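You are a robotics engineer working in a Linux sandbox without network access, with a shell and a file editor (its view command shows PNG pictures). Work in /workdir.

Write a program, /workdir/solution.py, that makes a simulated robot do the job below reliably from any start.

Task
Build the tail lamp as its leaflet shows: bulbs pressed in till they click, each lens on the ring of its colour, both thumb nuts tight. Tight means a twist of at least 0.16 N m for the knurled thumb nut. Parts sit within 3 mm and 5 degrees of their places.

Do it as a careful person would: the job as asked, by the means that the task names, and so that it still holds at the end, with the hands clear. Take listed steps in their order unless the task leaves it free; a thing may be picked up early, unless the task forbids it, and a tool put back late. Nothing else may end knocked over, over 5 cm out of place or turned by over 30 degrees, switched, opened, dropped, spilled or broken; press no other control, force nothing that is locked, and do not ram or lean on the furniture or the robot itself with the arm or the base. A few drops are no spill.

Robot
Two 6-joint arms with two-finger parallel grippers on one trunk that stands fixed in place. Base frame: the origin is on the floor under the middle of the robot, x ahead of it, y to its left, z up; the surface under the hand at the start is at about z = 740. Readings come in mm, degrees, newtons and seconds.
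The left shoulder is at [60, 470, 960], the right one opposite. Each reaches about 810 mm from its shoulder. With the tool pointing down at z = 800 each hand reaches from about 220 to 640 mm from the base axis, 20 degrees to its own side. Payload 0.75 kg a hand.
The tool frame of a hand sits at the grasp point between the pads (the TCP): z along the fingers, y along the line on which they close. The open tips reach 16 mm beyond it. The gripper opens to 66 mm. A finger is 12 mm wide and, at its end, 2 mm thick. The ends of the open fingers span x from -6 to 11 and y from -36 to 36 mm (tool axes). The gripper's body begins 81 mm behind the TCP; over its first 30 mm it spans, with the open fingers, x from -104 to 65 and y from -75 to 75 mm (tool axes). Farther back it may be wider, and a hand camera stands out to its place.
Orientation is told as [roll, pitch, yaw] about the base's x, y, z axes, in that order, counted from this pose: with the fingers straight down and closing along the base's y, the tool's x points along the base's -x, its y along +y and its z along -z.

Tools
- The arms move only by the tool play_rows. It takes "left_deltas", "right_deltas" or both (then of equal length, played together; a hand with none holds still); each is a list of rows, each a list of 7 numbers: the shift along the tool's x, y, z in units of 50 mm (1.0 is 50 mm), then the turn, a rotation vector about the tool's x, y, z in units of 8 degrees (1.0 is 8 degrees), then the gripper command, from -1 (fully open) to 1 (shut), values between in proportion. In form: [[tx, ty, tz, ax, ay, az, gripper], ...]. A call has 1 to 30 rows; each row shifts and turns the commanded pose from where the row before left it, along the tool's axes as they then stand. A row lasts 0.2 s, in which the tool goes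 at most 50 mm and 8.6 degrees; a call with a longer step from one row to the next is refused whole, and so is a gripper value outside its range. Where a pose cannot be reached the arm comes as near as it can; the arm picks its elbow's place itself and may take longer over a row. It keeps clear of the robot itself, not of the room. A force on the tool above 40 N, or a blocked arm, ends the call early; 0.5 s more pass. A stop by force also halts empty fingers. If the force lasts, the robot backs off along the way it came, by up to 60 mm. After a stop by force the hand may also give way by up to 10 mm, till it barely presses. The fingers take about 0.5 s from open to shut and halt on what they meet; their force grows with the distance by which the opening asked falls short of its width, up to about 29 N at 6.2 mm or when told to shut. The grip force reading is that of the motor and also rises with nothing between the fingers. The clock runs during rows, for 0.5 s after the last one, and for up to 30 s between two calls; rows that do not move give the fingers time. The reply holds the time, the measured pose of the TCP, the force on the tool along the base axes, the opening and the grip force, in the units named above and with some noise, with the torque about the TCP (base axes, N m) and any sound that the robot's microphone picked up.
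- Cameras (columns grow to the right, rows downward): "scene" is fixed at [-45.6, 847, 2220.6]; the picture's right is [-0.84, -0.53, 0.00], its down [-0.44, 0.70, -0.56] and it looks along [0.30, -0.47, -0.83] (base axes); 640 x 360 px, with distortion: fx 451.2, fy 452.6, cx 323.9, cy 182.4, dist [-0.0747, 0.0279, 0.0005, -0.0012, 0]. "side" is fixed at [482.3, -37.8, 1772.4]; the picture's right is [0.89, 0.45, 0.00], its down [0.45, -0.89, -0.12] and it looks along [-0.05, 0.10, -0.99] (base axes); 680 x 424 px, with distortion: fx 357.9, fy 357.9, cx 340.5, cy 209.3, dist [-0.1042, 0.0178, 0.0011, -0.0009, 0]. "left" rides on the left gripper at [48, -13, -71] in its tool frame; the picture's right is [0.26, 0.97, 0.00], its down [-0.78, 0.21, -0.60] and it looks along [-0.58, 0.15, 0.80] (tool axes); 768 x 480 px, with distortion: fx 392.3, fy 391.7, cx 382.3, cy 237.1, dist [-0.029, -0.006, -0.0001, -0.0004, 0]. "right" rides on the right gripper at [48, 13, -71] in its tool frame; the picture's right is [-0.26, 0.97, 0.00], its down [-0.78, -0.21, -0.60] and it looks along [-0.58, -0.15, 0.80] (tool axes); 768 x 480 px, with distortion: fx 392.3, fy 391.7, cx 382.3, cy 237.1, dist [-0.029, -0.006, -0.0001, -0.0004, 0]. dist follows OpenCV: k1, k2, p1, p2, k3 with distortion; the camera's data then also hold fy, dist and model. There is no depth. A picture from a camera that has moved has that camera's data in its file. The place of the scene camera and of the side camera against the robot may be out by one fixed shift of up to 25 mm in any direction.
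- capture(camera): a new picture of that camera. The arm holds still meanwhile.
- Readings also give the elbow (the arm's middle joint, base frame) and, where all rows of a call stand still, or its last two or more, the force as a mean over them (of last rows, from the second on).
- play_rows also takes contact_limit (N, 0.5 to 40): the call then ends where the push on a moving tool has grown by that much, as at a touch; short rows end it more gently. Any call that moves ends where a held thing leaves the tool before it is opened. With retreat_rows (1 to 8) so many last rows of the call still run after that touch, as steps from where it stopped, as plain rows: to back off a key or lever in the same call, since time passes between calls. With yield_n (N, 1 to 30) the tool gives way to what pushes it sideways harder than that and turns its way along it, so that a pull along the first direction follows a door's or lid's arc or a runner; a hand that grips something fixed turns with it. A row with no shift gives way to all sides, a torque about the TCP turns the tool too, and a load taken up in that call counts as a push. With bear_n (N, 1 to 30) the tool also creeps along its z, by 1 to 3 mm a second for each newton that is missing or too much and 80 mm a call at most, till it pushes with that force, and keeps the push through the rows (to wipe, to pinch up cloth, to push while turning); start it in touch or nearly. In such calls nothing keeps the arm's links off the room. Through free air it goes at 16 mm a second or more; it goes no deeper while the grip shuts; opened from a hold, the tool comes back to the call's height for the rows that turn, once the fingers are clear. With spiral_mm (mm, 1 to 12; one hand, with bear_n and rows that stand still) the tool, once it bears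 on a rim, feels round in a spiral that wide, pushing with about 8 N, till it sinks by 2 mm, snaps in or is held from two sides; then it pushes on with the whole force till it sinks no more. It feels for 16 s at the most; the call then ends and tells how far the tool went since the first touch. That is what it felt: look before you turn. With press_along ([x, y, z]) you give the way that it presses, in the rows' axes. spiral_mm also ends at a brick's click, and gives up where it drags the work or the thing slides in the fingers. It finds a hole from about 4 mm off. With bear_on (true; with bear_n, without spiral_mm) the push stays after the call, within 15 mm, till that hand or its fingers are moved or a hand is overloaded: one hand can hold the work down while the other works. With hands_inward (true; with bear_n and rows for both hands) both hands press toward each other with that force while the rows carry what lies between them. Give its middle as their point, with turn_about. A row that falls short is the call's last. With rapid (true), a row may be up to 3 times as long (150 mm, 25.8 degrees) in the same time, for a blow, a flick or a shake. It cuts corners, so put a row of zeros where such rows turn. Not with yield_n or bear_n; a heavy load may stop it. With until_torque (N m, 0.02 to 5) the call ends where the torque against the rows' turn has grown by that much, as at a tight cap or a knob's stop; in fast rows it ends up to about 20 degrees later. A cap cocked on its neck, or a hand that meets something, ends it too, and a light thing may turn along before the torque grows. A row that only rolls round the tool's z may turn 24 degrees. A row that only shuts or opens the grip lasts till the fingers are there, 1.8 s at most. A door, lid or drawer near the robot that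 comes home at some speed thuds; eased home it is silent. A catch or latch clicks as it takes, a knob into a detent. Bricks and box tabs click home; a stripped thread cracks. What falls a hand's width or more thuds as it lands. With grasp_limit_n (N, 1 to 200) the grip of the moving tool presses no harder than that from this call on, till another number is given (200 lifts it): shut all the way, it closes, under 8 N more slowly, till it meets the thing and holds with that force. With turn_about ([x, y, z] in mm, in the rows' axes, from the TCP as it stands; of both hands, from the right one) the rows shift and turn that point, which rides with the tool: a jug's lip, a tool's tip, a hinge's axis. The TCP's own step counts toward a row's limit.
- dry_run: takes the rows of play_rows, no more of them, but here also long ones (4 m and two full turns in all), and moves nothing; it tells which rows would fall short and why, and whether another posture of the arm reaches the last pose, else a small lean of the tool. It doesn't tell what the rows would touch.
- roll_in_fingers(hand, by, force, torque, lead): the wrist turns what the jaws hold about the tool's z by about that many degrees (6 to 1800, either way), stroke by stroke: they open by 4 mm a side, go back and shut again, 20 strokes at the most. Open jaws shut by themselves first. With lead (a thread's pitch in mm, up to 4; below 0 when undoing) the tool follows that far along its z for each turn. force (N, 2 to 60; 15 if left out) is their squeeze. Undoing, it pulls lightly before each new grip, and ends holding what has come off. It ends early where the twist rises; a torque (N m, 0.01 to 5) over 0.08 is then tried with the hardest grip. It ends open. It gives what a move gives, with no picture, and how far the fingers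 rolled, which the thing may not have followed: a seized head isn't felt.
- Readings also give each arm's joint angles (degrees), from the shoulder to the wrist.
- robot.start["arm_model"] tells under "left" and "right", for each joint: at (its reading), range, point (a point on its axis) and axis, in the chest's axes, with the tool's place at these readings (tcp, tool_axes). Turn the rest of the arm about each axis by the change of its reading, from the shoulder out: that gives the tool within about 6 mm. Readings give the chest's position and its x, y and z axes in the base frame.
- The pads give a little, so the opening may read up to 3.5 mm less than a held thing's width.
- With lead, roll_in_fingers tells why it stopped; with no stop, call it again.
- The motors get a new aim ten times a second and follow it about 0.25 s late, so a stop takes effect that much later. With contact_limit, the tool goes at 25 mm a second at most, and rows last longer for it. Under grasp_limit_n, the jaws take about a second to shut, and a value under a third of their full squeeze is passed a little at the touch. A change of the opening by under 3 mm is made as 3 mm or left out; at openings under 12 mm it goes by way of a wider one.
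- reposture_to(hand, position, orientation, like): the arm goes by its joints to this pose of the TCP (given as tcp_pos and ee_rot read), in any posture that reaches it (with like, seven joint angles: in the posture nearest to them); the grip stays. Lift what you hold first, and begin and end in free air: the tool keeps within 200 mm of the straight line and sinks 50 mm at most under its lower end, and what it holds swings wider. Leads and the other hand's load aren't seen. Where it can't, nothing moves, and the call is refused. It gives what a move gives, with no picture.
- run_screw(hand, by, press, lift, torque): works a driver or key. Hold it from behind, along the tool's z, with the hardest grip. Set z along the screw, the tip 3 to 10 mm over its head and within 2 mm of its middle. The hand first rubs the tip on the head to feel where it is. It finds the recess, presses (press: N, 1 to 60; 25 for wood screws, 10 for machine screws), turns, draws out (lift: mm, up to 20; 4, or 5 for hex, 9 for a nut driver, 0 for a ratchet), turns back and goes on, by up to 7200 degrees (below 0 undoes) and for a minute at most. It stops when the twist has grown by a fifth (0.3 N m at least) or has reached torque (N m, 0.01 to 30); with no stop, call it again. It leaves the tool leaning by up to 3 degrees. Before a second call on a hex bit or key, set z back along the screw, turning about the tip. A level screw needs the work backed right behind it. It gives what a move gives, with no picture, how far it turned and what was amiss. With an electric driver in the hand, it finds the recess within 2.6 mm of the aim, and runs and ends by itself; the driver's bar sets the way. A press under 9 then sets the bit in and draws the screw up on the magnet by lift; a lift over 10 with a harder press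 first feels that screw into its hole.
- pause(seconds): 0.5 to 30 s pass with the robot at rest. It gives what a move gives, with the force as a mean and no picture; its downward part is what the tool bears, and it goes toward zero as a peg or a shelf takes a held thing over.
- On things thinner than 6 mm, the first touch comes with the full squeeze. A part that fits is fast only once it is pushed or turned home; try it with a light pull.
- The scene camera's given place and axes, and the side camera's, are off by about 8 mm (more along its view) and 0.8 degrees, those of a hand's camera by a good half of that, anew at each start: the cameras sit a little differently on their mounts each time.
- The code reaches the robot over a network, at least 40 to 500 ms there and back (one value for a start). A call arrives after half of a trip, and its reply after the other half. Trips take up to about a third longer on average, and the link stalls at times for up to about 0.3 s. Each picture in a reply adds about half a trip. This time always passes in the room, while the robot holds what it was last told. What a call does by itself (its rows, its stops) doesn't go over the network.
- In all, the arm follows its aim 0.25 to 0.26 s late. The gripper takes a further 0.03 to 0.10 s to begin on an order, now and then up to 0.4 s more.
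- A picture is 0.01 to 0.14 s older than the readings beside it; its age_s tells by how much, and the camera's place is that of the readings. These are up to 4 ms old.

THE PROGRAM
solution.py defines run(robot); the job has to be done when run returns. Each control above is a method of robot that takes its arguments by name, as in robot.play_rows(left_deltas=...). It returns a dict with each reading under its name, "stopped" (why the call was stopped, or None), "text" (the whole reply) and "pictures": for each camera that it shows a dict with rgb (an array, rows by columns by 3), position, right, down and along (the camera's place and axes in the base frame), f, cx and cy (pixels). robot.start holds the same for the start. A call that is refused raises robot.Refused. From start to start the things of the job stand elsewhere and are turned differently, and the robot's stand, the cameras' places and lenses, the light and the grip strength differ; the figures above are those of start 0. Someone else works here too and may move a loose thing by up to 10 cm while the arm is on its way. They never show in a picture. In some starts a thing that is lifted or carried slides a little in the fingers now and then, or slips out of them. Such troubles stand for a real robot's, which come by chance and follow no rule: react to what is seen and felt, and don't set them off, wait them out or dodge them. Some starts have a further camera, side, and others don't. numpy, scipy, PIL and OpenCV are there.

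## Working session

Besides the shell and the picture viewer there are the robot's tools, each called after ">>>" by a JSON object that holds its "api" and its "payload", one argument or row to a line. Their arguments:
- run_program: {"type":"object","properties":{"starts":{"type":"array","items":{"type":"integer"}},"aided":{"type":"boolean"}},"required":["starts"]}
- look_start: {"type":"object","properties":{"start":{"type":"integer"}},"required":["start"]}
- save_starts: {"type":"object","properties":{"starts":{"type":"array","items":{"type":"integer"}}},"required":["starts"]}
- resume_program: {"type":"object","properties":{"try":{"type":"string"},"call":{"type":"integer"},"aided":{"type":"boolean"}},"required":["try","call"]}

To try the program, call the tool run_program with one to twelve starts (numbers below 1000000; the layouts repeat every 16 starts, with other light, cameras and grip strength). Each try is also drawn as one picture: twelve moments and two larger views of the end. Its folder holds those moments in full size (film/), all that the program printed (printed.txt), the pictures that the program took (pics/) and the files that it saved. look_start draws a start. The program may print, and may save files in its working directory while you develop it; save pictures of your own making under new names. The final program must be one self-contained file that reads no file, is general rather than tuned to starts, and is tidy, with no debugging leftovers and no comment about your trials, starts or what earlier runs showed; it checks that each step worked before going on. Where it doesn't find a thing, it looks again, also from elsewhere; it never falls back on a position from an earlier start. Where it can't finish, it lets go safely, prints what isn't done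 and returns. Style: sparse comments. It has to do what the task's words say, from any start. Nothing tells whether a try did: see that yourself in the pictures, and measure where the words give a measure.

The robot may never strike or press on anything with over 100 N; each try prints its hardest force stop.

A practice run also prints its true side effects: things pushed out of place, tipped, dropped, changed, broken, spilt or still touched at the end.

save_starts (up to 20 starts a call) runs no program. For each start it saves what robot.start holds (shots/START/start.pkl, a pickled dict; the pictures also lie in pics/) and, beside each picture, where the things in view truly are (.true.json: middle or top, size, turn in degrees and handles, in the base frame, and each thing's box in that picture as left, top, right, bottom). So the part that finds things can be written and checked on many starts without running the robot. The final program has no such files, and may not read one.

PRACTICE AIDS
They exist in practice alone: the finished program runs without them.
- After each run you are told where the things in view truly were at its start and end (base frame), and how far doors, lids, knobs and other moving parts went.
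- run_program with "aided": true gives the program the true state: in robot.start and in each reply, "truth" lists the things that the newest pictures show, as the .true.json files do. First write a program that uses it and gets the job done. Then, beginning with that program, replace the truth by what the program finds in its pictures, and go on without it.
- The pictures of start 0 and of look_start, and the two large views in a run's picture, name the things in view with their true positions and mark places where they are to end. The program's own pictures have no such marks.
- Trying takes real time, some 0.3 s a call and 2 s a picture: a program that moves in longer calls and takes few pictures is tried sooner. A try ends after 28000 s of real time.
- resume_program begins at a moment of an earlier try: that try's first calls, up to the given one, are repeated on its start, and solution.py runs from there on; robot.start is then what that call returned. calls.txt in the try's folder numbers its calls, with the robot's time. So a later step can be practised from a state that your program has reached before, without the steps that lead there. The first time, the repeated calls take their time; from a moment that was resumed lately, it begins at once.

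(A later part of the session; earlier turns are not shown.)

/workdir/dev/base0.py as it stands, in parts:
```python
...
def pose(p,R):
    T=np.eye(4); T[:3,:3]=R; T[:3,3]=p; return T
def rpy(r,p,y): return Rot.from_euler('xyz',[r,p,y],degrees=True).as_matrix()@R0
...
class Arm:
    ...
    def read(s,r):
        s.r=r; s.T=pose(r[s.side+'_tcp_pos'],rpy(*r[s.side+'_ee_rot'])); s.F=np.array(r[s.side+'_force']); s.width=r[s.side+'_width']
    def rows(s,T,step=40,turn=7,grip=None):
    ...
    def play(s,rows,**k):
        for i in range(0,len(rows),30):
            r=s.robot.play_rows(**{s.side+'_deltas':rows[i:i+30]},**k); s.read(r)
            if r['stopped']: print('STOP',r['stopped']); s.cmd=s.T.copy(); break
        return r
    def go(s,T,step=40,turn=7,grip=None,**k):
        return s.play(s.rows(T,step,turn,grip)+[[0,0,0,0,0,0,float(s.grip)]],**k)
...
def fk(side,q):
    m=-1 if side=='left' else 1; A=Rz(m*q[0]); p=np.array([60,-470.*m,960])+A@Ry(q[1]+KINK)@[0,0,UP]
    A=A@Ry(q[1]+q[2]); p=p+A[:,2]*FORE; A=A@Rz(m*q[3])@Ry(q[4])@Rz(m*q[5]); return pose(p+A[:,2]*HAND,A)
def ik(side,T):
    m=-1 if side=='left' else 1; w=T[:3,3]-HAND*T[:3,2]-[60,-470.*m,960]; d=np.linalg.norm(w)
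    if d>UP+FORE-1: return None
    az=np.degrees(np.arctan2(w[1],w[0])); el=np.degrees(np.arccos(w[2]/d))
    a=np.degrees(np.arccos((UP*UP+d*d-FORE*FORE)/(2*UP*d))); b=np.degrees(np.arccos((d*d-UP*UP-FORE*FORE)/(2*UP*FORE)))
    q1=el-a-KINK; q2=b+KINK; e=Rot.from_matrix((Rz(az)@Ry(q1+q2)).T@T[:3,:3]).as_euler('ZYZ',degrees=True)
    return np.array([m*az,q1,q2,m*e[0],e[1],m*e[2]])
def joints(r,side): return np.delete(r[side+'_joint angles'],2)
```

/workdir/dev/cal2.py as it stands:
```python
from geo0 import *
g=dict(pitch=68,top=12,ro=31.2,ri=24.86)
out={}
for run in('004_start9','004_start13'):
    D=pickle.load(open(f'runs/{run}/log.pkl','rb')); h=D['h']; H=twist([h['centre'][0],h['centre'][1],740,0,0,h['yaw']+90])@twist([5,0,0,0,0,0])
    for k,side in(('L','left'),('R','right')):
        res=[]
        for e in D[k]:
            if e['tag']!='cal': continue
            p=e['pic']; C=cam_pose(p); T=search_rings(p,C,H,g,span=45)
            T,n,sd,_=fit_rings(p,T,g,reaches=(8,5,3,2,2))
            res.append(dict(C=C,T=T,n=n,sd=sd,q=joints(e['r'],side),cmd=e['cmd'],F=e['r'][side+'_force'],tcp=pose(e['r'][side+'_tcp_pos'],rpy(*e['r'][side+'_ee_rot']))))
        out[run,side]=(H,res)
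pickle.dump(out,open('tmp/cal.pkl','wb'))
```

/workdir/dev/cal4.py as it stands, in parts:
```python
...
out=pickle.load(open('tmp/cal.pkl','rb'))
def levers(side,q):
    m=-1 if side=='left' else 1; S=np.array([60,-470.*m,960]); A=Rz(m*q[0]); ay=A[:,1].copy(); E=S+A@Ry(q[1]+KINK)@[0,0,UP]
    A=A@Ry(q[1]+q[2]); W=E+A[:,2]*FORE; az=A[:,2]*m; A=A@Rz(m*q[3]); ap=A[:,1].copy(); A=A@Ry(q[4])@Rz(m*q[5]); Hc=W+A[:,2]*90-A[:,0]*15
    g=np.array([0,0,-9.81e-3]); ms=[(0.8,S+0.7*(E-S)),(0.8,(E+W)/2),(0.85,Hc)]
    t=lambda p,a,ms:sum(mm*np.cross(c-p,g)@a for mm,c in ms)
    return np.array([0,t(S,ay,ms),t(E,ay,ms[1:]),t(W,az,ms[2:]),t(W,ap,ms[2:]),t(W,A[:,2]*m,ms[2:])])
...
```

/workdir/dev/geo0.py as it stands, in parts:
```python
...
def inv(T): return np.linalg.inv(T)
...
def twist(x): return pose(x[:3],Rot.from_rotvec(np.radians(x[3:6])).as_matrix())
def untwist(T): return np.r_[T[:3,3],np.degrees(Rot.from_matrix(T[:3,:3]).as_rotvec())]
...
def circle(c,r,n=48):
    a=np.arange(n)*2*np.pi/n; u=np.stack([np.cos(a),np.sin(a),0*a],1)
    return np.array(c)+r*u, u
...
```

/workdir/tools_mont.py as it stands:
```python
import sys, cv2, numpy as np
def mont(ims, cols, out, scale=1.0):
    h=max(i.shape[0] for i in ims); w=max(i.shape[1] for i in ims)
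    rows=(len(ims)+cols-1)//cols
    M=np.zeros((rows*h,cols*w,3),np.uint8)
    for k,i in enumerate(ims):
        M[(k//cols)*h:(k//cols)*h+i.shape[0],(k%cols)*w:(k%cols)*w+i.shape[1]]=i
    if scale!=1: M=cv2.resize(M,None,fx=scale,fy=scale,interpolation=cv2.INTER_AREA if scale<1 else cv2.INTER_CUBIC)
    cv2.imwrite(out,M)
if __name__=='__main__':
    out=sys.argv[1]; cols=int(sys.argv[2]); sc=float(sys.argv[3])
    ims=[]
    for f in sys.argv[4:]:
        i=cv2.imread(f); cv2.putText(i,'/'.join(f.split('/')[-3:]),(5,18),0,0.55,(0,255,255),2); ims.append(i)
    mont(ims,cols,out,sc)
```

```bash
cd /workdir; sed -i 's/g=dict(pitch=68,top=12,ro=31.2,ri=24.86)/g=dict(pitch=72,top=14,ro=33.06,ri=26.32)/' dev/cal2.py; python3 dev/cal2.py; cat > dev/cal5.py <<'E'
from geo0 import *
from scipy.optimize import least_squares
exec(open('dev/cal4.py').read().split('for run in')[0])
def rz(a): c,s=np.cos(np.radians(a)),np.sin(np.radians(a)); return np.array([[c,-s,0],[s,c,0],[0,0,1]])
def ry(a): c,s=np.cos(np.radians(a)),np.sin(np.radians(a)); return np.array([[c,0,s],[0,1,0],[-s,0,c]])
import base0; base0.Rz=rz; base0.Ry=ry
for run in('004_start9','004_start13'):
  for a,side in enumerate(('left','right')):
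    H=out[run,'left'][0]; data=[]
    res=out[run,side][1]; M=np.mean([inv(e['tcp'])@e['C'] for e in res],0); u,_,vt=np.linalg.svd(M[:3,:3]); M[:3,:3]=u@vt
    print(untwist(M),np.std([untwist(inv(M)@inv(e['tcp'])@e['C']) for e in res],0))
    for i,e in enumerate(res):
        q=ik(side,e['C']@inv(M))
        if i==0 or q is None or e['n']<220: continue
        A=res[i-1]['cmd']; B=e['cmd']; w=Rot.from_matrix(A[:3,:3].T@B[:3,:3]).as_rotvec(); s=0.8
        qp=ik(side,pose(A[:3,3]*(1-s)+s*B[:3,3],A[:3,:3]@Rot.from_rotvec(w*s).as_matrix())); d=np.clip((ik(side,B)-qp)/1.0,-1,1)
        data.append((q,levers(side,q),d,e['T'],q-ik(side,B)))
    for mode in range(4):
        def f(x,full=False):
            Hh=H@twist(x[:6]); r=[]
            for q,tq,d,T,_ in data:
                qq=q+x[6:12]+(x[18:24]*d if mode>=1 else 0)+(x[24:30]*tq if mode>=2 else 0)+(x[30:36]*np.tanh(tq/.05) if mode>=3 else 0)
                r.append(untwist(inv(Hh)@fk(side,qq)@M@twist(x[12:18])@T)*[1,1,1,3,3,3])
            r=np.array(r)
            if full: return r/[1,1,1,3,3,3]
            return np.r_[r.ravel()/0.2,x/np.r_[3,3,1,.3,.3,1,[5]*6,[5]*3,[.5]*3,[1]*6,[1]*6,[1]*6]]
        x=least_squares(f,np.zeros(36),loss='soft_l1',max_nfev=15).x
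        print(run,side,mode,'res',f(x,True).std(0),'H',x[:6],'off',x[6:12],'mnt',x[12:18],'bl',x[18:24],'sag',x[24:30],x[30:])
    d=np.array([e[2] for e in data]); e=np.array([e[4] for e in data]); tq=np.array([e[1] for e in data])
    for j in range(6):
        A=np.c_[d[:,j],np.ones(len(d))]; c=np.linalg.lstsq(A,e[:,j],rcond=None)[0]; print('  track',j,c,(e[:,j]-A@c).std().round(2),end=';')
    print()
E
time python3 dev/cal5.py
```

```text
[ 49.42 -12.55 -70.18 -31.12 -23.97  72.49] [0.15 0.14 0.14 0.04 0.04 0.04]
004_start9 left 0 res [0.67 0.33 0.4  0.06 0.09 0.06] H [-1.96  2.54  1.97 -0.05 -0.46  0.83] off [-0.67  0.07 -0.41 -0.22  3.75 -0.35] mnt [-2.91  0.23 -2.92 -0.04 -1.39  1.98] bl [0. 0. 0. 0. 0. 0.] sag [0. 0. 0. 0. 0. 0.] [0. 0. 0. 0. 0. 0.]
004_start9 left 1 res [0.7  0.72 0.52 0.11 0.16 0.16] H [-0.31  0.25  0.02 -0.65 -0.56  0.56] off [-0.59  0.2  -0.68 -0.25  3.61 -1.09] mnt [-0.86 -0.2   0.02  0.15 -1.38  1.25] bl [ 0.03 -0.02  0.04  0.02  0.02  0.04] sag [0. 0. 0. 0. 0. 0.] [0. 0. 0. 0. 0. 0.]
004_start9 left 2 res [1.69 1.42 0.86 0.3  0.15 0.36] H [-0.14 -0.05 -0.18 -0.94 -0.97  1.08] off [-0.43 -0.26  0.04 -0.35  2.5  -1.12] mnt [-0.25  0.12 -0.04  0.23 -0.97  0.93] bl [-0.11 -0.04  0.   -0.09  0.08 -0.03] sag [ 0.    0.01  0.01 -0.41  0.36 -0.05] [0. 0. 0. 0. 0. 0.]
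004_start9 left 3 res [0.96 0.98 0.5  0.18 0.19 0.16] H [-0.17  0.05 -0.05 -0.78 -0.55  0.61] off [-0.59  0.16 -0.05 -0.11  2.06 -1.13] mnt [-0.48 -0.05 -0.02  0.04 -1.33  0.93] bl [ 0.03 -0.05 -0.    0.01  0.09 -0.02] sag [-0.   -0.01 -0.17  0.05  0.21 -0.03] [ 0.    0.16 -0.05  0.08  1.56 -0.41]
  track 0 [-0.04 -0.05] 0.14;  track 1 [-0.75  0.42] 0.27;  track 2 [-0.37  0.14] 0.35;  track 3 [-0.03  0.19] 0.26;  track 4 [-0.15  0.07] 0.26;  track 5 [-0.1  -0.13] 0.27;
[ 48.5   12.62 -71.58 -25.65 -33.4  100.86] [0.17 0.19 0.24 0.04 0.04 0.05]
004_start9 right 0 res [0.13 0.12 0.2  0.03 0.08 0.03] H [ 2.89  2.67  4.03  0.11 -0.07  0.51] off [ 0.74 -0.25  0.03 -1.01 -1.05  0.43] mnt [ 2.79 -2.68  6.96  0.2  -0.37 -0.28] bl [0. 0. 0. 0. 0. 0.] sag [0. 0. 0. 0. 0. 0.] [0. 0. 0. 0. 0. 0.]
004_start9 right 1 res [0.14 0.18 0.21 0.06 0.11 0.03] H [ 1.31  1.47  0.46 -0.23  0.25  0.54] off [ 0.81  0.19  0.03 -1.   -1.06  1.09] mnt [ 2.18 -1.95  6.33  0.24 -0.03 -0.78] bl [-0.    0.    0.   -0.01  0.   -0.01] sag [0. 0. 0. 0. 0. 0.] [0. 0. 0. 0. 0. 0.]
004_start9 right 2 res [0.11 0.13 0.18 0.03 0.07 0.03] H [ 2.62  2.4   1.67 -0.01  0.03  0.5 ] off [ 0.75 -0.07  0.28 -1.01 -1.09  0.45] mnt [ 2.82 -3.03  7.47  0.19 -0.37 -0.28] bl [ 0.    0.    0.   -0.    0.   -0.01] sag [-0.    0.   -0.07  0.17  0.17 -0.12] [0. 0. 0. 0. 0. 0.]
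004_start9 right 3 res [0.21 0.21 0.22 0.08 0.12 0.04] H [ 0.28  0.14  0.78 -0.34  0.36  0.52] off [ 0.8   0.02  0.09 -1.02 -0.95  1.06] mnt [ 2.03 -1.31  5.26  0.25 -0.01 -0.72] bl [ 0.01 -0.   -0.01  0.   -0.01 -0.01] sag [-0.    0.02 -0.01  0.13 -0.22 -0.02] [ 0.   -0.    0.09  0.   -0.02  0.02]
  track 0 [-0.05  0.07] 0.12;  track 1 [-0.78  0.81] 0.38;  track 2 [-0.27 -0.33] 0.56;  track 3 [-0.1  -0.42] 0.2;  track 4 [-0.18  0.2 ] 0.33;  track 5 [-0.17  0.1 ] 0.25;
[ 49.39 -12.6  -70.14 -31.18 -24.01  72.38] [0.17 0.15 0.15 0.04 0.03 0.03]
004_start13 left 0 res [0.15 0.12 0.15 0.04 0.12 0.02] H [-2.27  2.48  0.72 -0.07  0.42  0.34] off [ 0.    0.41 -0.05 -0.78  1.45  3.81] mnt [-2.42  1.08  0.64  0.61 -0.03  0.25] bl [0. 0. 0. 0. 0. 0.] sag [0. 0. 0. 0. 0. 0.] [0. 0. 0. 0. 0. 0.]
004_start13 left 1 res [0.14 0.11 0.14 0.04 0.13 0.02] H [-2.29  2.46  0.47 -0.08  0.42  0.33] off [ 0.    0.43 -0.04 -0.78  1.43  3.56] mnt [-2.59  1.04  0.72  0.61  0.1   0.05] bl [ 0.   -0.01  0.   -0.    0.01  0.01] sag [0. 0. 0. 0. 0. 0.] [0. 0. 0. 0. 0. 0.]
004_start13 left 2 res [0.6  0.78 0.53 0.15 0.3  0.18] H [-0.22  0.39  0.16 -0.65 -0.18 -0.39] off [ 0.08  0.96 -0.19 -0.99  1.27  1.75] mnt [-0.5   0.01  0.41  0.53  0.4  -1.31] bl [-0.06 -0.03 -0.05 -0.08  0.04  0.1 ] sag [ 0.   -0.04 -0.06 -0.59  0.23 -0.04] [0. 0. 0. 0. 0. 0.]
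004_start13 left 3 res [0.43 0.46 0.36 0.16 0.23 0.07] H [-0.25  0.36  0.16 -0.57  0.   -0.06] off [ 0.02  0.61 -0.38 -0.82  1.39  2.  ] mnt [-0.82  0.05  0.47  0.43  0.5  -1.19] bl [-0.04 -0.01 -0.   -0.03  0.03 -0.  ] sag [ 0.   -0.05  0.02 -0.24  0.03 -0.01] [-0.    0.61 -0.38 -0.03  0.1  -0.17]
  track 0 [-0.02 -0.01] 0.14;  track 1 [-0.6   0.37] 0.28;  track 2 [-0.27 -0.19] 0.34;  track 3 [-0.08  0.04] 0.23;  track 4 [-0.19  0.16] 0.23;  track 5 [-0.18 -0.13] 0.25;
[ 48.5   12.6  -71.6  -25.72 -33.38 100.73] [0.24 0.21 0.19 0.05 0.05 0.04]
004_start13 right 0 res [0.14 0.15 0.16 0.04 0.08 0.03] H [-1.25 -1.36  0.44  0.11  0.41 -0.24] off [-0.2   0.53 -0.4  -0.42  1.93  4.38] mnt [-3.15  0.47 -4.38 -0.4  -0.11 -0.08] bl [0. 0. 0. 0. 0. 0.] sag [0. 0. 0. 0. 0. 0.] [0. 0. 0. 0. 0. 0.]
004_start13 right 1 res [0.13 0.15 0.15 0.04 0.08 0.03] H [-1.1  -1.27  0.48  0.13  0.41 -0.27] off [-0.2   0.55 -0.43 -0.41  1.93  5.54] mnt [-4.18  0.5  -4.38 -0.4   0.57 -0.99] bl [0.   0.   0.01 0.01 0.01 0.  ] sag [0. 0. 0. 0. 0. 0.] [0. 0. 0. 0. 0. 0.]
004_start13 right 2 res [0.46 0.44 0.42 0.13 0.22 0.05] H [ 0.15  0.14 -0.07  0.01  0.26  0.57] off [-0.13 -0.27 -0.04 -0.5   1.53  1.75] mnt [-0.23 -0.12 -0.33 -0.22 -1.49  1.29] bl [ 0.02 -0.02 -0.    0.01 -0.02 -0.  ] sag [-0.    0.03  0.03  0.23  0.44  0.03] [0. 0. 0. 0. 0. 0.]
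004_start13 right 3 res [1.22 1.23 0.81 0.39 0.45 0.35] H [ 0.05  0.03 -0.03  0.03 -0.04  0.69] off [-0.41 -0.09  0.08 -0.1   0.34  0.89] mnt [-0.07  0.01 -0.05 -0.28 -0.88  0.53] bl [ 0.04 -0.   -0.02 -0.01  0.08  0.13] sag [-0.   -0.05  0.34 -0.01  0.07  0.03] [-0.   -0.09  0.08 -0.03  0.34  0.46]
  track 0 [-0.04  0.  ] 0.1;  track 1 [-0.73  0.91] 0.52;  track 2 [-0.12 -0.6 ] 0.86;  track 3 [-0.1   0.18] 0.2;  track 4 [-0.03  0.54] 0.52;  track 5 [-0.18 -0.  ] 0.3;
real	0m27.789s
user	0m33.081s
sys	0m0.036s
```

```bash
cd /workdir; cat > dev/cal6.py <<'E'
from geo0 import *
import base0
from scipy.optimize import least_squares
out=pickle.load(open('tmp/cal.pkl','rb'))
def f(x):
    base0.UP,base0.FORE,base0.HAND,base0.KINK=x[:4]; r=[]
    for (run,side),(H,res) in out.items():
        for e in res[::2]:
            T=fk(side,e['q'])@pose([x[4],x[5],0],np.eye(3)); T[:3,3]+=[x[6],0,x[7]]; r.append(untwist(inv(e['tcp'])@T))
    return np.array(r)
s=least_squares(lambda x:f(x)[:,:3].ravel(),[305.94,300,200,11.31,0,0,0,0]); print(s.x,f(s.x).std(0),f(s.x).mean(0))
for s in range(0,16,3):
  d=pickle.load(open(f'shots/{s}/start.pkl','rb'))
  for side in('left','right'):
    m=d['arm_model'][side]; P=np.array(m['point']); print(P[1],np.linalg.norm(P[3]-P[1]).round(2),np.linalg.norm(P[5]-P[3]).round(2),np.linalg.norm(m['tcp']-P[5]).round(2),m['range'][1])
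E
python3 dev/cal6.py
cat dev/base0.py > solution.py; cat >> solution.py <<'E'
def run(robot):
    out=[]
    for side,m in(('left',1),('right',-1)):
        a=Arm(robot,side)
        for P,R in(([400,m*80,860],rpy(0,0,0)),([480,m*20,860],rpy(-m*15,-15,-m*20)),([300,m*300,860],rpy(0,0,0))):
            a.go(pose(P,R)); q0=ik(side,a.cmd); rec=[]
            for d in [.3]*6+[-.3]*12+[.15]*20+[-.15]*8:
                q0=q0+d; r=a.play(a.rows(fk(side,q0)))
                rec.append((q0.copy(),ik(side,a.T),joints(r,side),r[side+'_force'],r[side+'_ft_torque']))
            out.append((side,rec))
        a.go(pose([300,m*380,1000],rpy(0,0,0)))
    pickle.dump(out,open('log.pkl','wb'))
E
```

```text
[305.93 299.9  199.82  11.24  -0.07  -0.02  -0.02   0.02] [0.31 0.26 0.3  0.05 0.05 0.07] [ 0.   -0.   -0.   -0.    0.05 -0.01]
[ 60. 470.   0.] 305.89 299.99 199.82 [-104.0, 70.0]
[  60. -470.    0.] 305.9 299.95 199.74 [-104.0, 70.0]
[ 60. 470.   0.] 305.79 300.01 199.73 [-104.0, 70.0]
[  60. -470.    0.] 305.89 299.95 199.73 [-104.0, 70.0]
[ 60. 470.   0.] 305.83 300.02 199.72 [-104.0, 70.0]
[  60. -470.    0.] 305.89 299.97 199.73 [-104.0, 70.0]
[ 60. 470.   0.] 305.82 300.12 199.73 [-104.0, 70.0]
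[  60. -470.    0.] 305.87 300.03 199.72 [-104.0, 70.0]
[ 60. 470.   0.] 305.86 300.0 199.73 [-104.0, 70.0]
[  60. -470.    0.] 305.88 300.01 199.72 [-104.0, 70.0]
[ 60. 470.   0.] 305.82 300.02 199.73 [-104.0, 70.0]
[  60. -470.    0.] 305.88 300.04 199.73 [-104.0, 70.0]
```

>>> {"api": "run_program", "payload": {
  "starts": [9,4],
  "aided": true
}}

```text
start 9: the program ran to its end; ended at 229 s after 284 calls; force stops 0; side effects: none; picture: runs/005_start9/film.png
truly, at the start (base frame, mm): tail lamp housing middle [399.0, -6.0, 757.0], turned -89.0 degrees; lamp reflector middle [268.0, 192.0, 750.0], turned -93.0 degrees; orange lens middle [439.0, -234.0, 765.0], turned -99.0 degrees; lamp reflector middle [347.0, 248.0, 750.0], turned -60.0 degrees; red lens middle [410.0, -375.0, 765.0], turned 9.0 degrees; lamp reflector middle [493.0, 219.0, 750.0], turned 56.0 degrees; white lens middle [313.0, -296.0, 765.0], turned -82.0 degrees; chrome bezel middle [521.0, -3.0, 752.0], turned -89.0 degrees; wedge bulb middle [428.0, 275.0, 750.0], turned 101.0 degrees; wedge bulb middle [242.0, -181.0, 750.0], turned 114.0 degrees; wedge bulb middle [255.0, 284.0, 750.0], turned 160.0 degrees; knurled thumb nut middle [305.0, -70.0, 747.0], turned 25.0 degrees; knurled thumb nut middle [238.0, -18.0, 747.0], turned 172.0 degrees; kit box leaflet middle [660.0, -370.0, 873.0], turned 91.0 degrees; dirty filter middle [432.0, -520.0, 762.0], turned -86.0 degrees
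truly, at the end (base frame, mm): tail lamp housing middle [399.0, -6.0, 757.0], turned -89.0 degrees; lamp reflector middle [268.0, 192.0, 750.0], turned -93.0 degrees; orange lens middle [439.0, -234.0, 765.0], turned -99.0 degrees; lamp reflector middle [347.0, 248.0, 750.0], turned -60.0 degrees; red lens middle [410.0, -375.0, 765.0], turned 9.0 degrees; lamp reflector middle [493.0, 219.0, 750.0], turned 56.0 degrees; white lens middle [313.0, -296.0, 765.0], turned -82.0 degrees; chrome bezel middle [521.0, -3.0, 752.0], turned -89.0 degrees; wedge bulb middle [428.0, 275.0, 750.0], turned 101.0 degrees; wedge bulb middle [242.0, -181.0, 750.0], turned 114.0 degrees; wedge bulb middle [255.0, 284.0, 750.0], turned 160.0 degrees; knurled thumb nut middle [305.0, -70.0, 747.0], turned 25.0 degrees; knurled thumb nut middle [238.0, -18.0, 747.0], turned 172.0 degrees; dirty filter middle [432.0, -520.0, 762.0], turned -86.0 degrees; wing nut middle [405.0, -696.0, 873.0], turned -89.0 degrees; kit box leaflet middle [660.0, -370.0, 873.0], turned 91.0 degrees
truly, parts that move: blue kit box left lid wing turns from 90 (shut) to 0 (open) degrees: 0 at the start, 0 to 0 on the way, 0 at the end

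start 4: the program ran to its end; ended at 309 s after 284 calls; force stops 0; side effects: none; picture: runs/005_start4/film.png
truly, at the start (base frame, mm): tail lamp housing middle [482.0, -51.0, 757.0], turned -90.0 degrees; lamp reflector middle [435.0, 272.0, 750.0], turned -107.0 degrees; orange lens middle [536.0, -296.0, 765.0], turned -162.0 degrees; lamp reflector middle [516.0, 300.0, 750.0], turned 82.0 degrees; red lens middle [355.0, -280.0, 765.0], turned 75.0 degrees; lamp reflector middle [594.0, 310.0, 750.0], turned -70.0 degrees; white lens middle [415.0, -364.0, 765.0], turned 88.0 degrees; chrome bezel middle [586.0, 1.0, 752.0], turned -90.0 degrees; wedge bulb middle [313.0, -134.0, 750.0], turned -76.0 degrees; wedge bulb middle [556.0, 222.0, 750.0], turned 127.0 degrees; wedge bulb middle [318.0, 316.0, 750.0], turned 66.0 degrees; knurled thumb nut middle [392.0, 148.0, 747.0], turned 177.0 degrees; knurled thumb nut middle [296.0, -15.0, 747.0], turned 42.0 degrees
truly, at the end (base frame, mm): tail lamp housing middle [482.0, -51.0, 757.0], turned -90.0 degrees; lamp reflector middle [435.0, 272.0, 750.0], turned -107.0 degrees; orange lens middle [536.0, -296.0, 765.0], turned -162.0 degrees; lamp reflector middle [516.0, 300.0, 750.0], turned 82.0 degrees; red lens middle [355.0, -280.0, 765.0], turned 75.0 degrees; lamp reflector middle [594.0, 310.0, 750.0], turned -70.0 degrees; white lens middle [415.0, -364.0, 765.0], turned 88.0 degrees; chrome bezel middle [586.0, 1.0, 752.0], turned -90.0 degrees; wedge bulb middle [313.0, -134.0, 750.0], turned -76.0 degrees; wedge bulb middle [556.0, 222.0, 750.0], turned 127.0 degrees; wedge bulb middle [318.0, 316.0, 750.0], turned 66.0 degrees; knurled thumb nut middle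 [392.0, 148.0, 747.0], turned 177.0 degrees; knurled thumb nut middle [296.0, -15.0, 747.0], turned 42.0 degrees; dirty filter middle [482.0, -513.0, 762.0], turned -87.0 degrees; air cleaner lid middle [450.0, -748.0, 866.0], turned -90.0 degrees; new filter middle [450.0, -748.0, 836.0], turned -90.0 degrees
```

```bash
cd /workdir; python3 -c "import matplotlib" ; cat > dev/plot.py <<'E'
import cv2,numpy as np
def plot(series,w=320,h=200,ylim=None,title=''):
    im=np.full((h,w,3),255,np.uint8); xs=np.concatenate([s[0] for s in series]); ys=np.concatenate([s[1] for s in series])
    x0,x1=xs.min(),xs.max(); y0,y1=ylim or (ys.min(),ys.max()); x1+=1e-9; y1+=1e-9
    cols=[(200,0,0),(0,0,220),(0,150,0),(150,0,150),(0,150,150),(0,0,0)]
    f=lambda x,y:(int(5+(x-x0)/(x1-x0)*(w-10)),int(h-5-(y-y0)/(y1-y0)*(h-25)))
    cv2.line(im,f(x0,0),f(x1,0),(190,190,190))
    for s,c in zip(series,cols*3):
        p=np.array([f(x,y) for x,y in zip(*s)]); cv2.polylines(im,[p],False,c,1,cv2.LINE_AA)
        if len(p)<80:
            for u in p: cv2.circle(im,tuple(u),1,c,-1)
    cv2.putText(im,f'{title} y[{y0:.2f},{y1:.2f}] x[{x0:.1f},{x1:.1f}]',(3,13),0,0.4,(0,0,0)); cv2.rectangle(im,(0,0),(w-1,h-1),(100,100,100)); return im
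E
python3 - <<'E'
import sys; sys.path.insert(0,'dev')
from geo0 import *
from plot import plot
ims=[]
for run in('005_start9','005_start4'):
  for side,rec in pickle.load(open(f'runs/{run}/log.pkl','rb'))[:4]:
    qc=np.array([r[0] for r in rec]); q=np.array([r[2] for r in rec])
    for j in range(6): ims.append(plot([(np.arange(len(q)),qc[:,j]-qc[0,j]),(np.arange(len(q)),q[:,j]-qc[0,j])],ylim=(-3,3),title=f'{side} j{j} {qc[0,j]:.0f}'))
mont(ims,6,'tmp/a.png')
E
```

```text
Traceback (most recent call last):
  File "<string>", line 1, in <module>
    import matplotlib
ModuleNotFoundError: No module named 'matplotlib'
```

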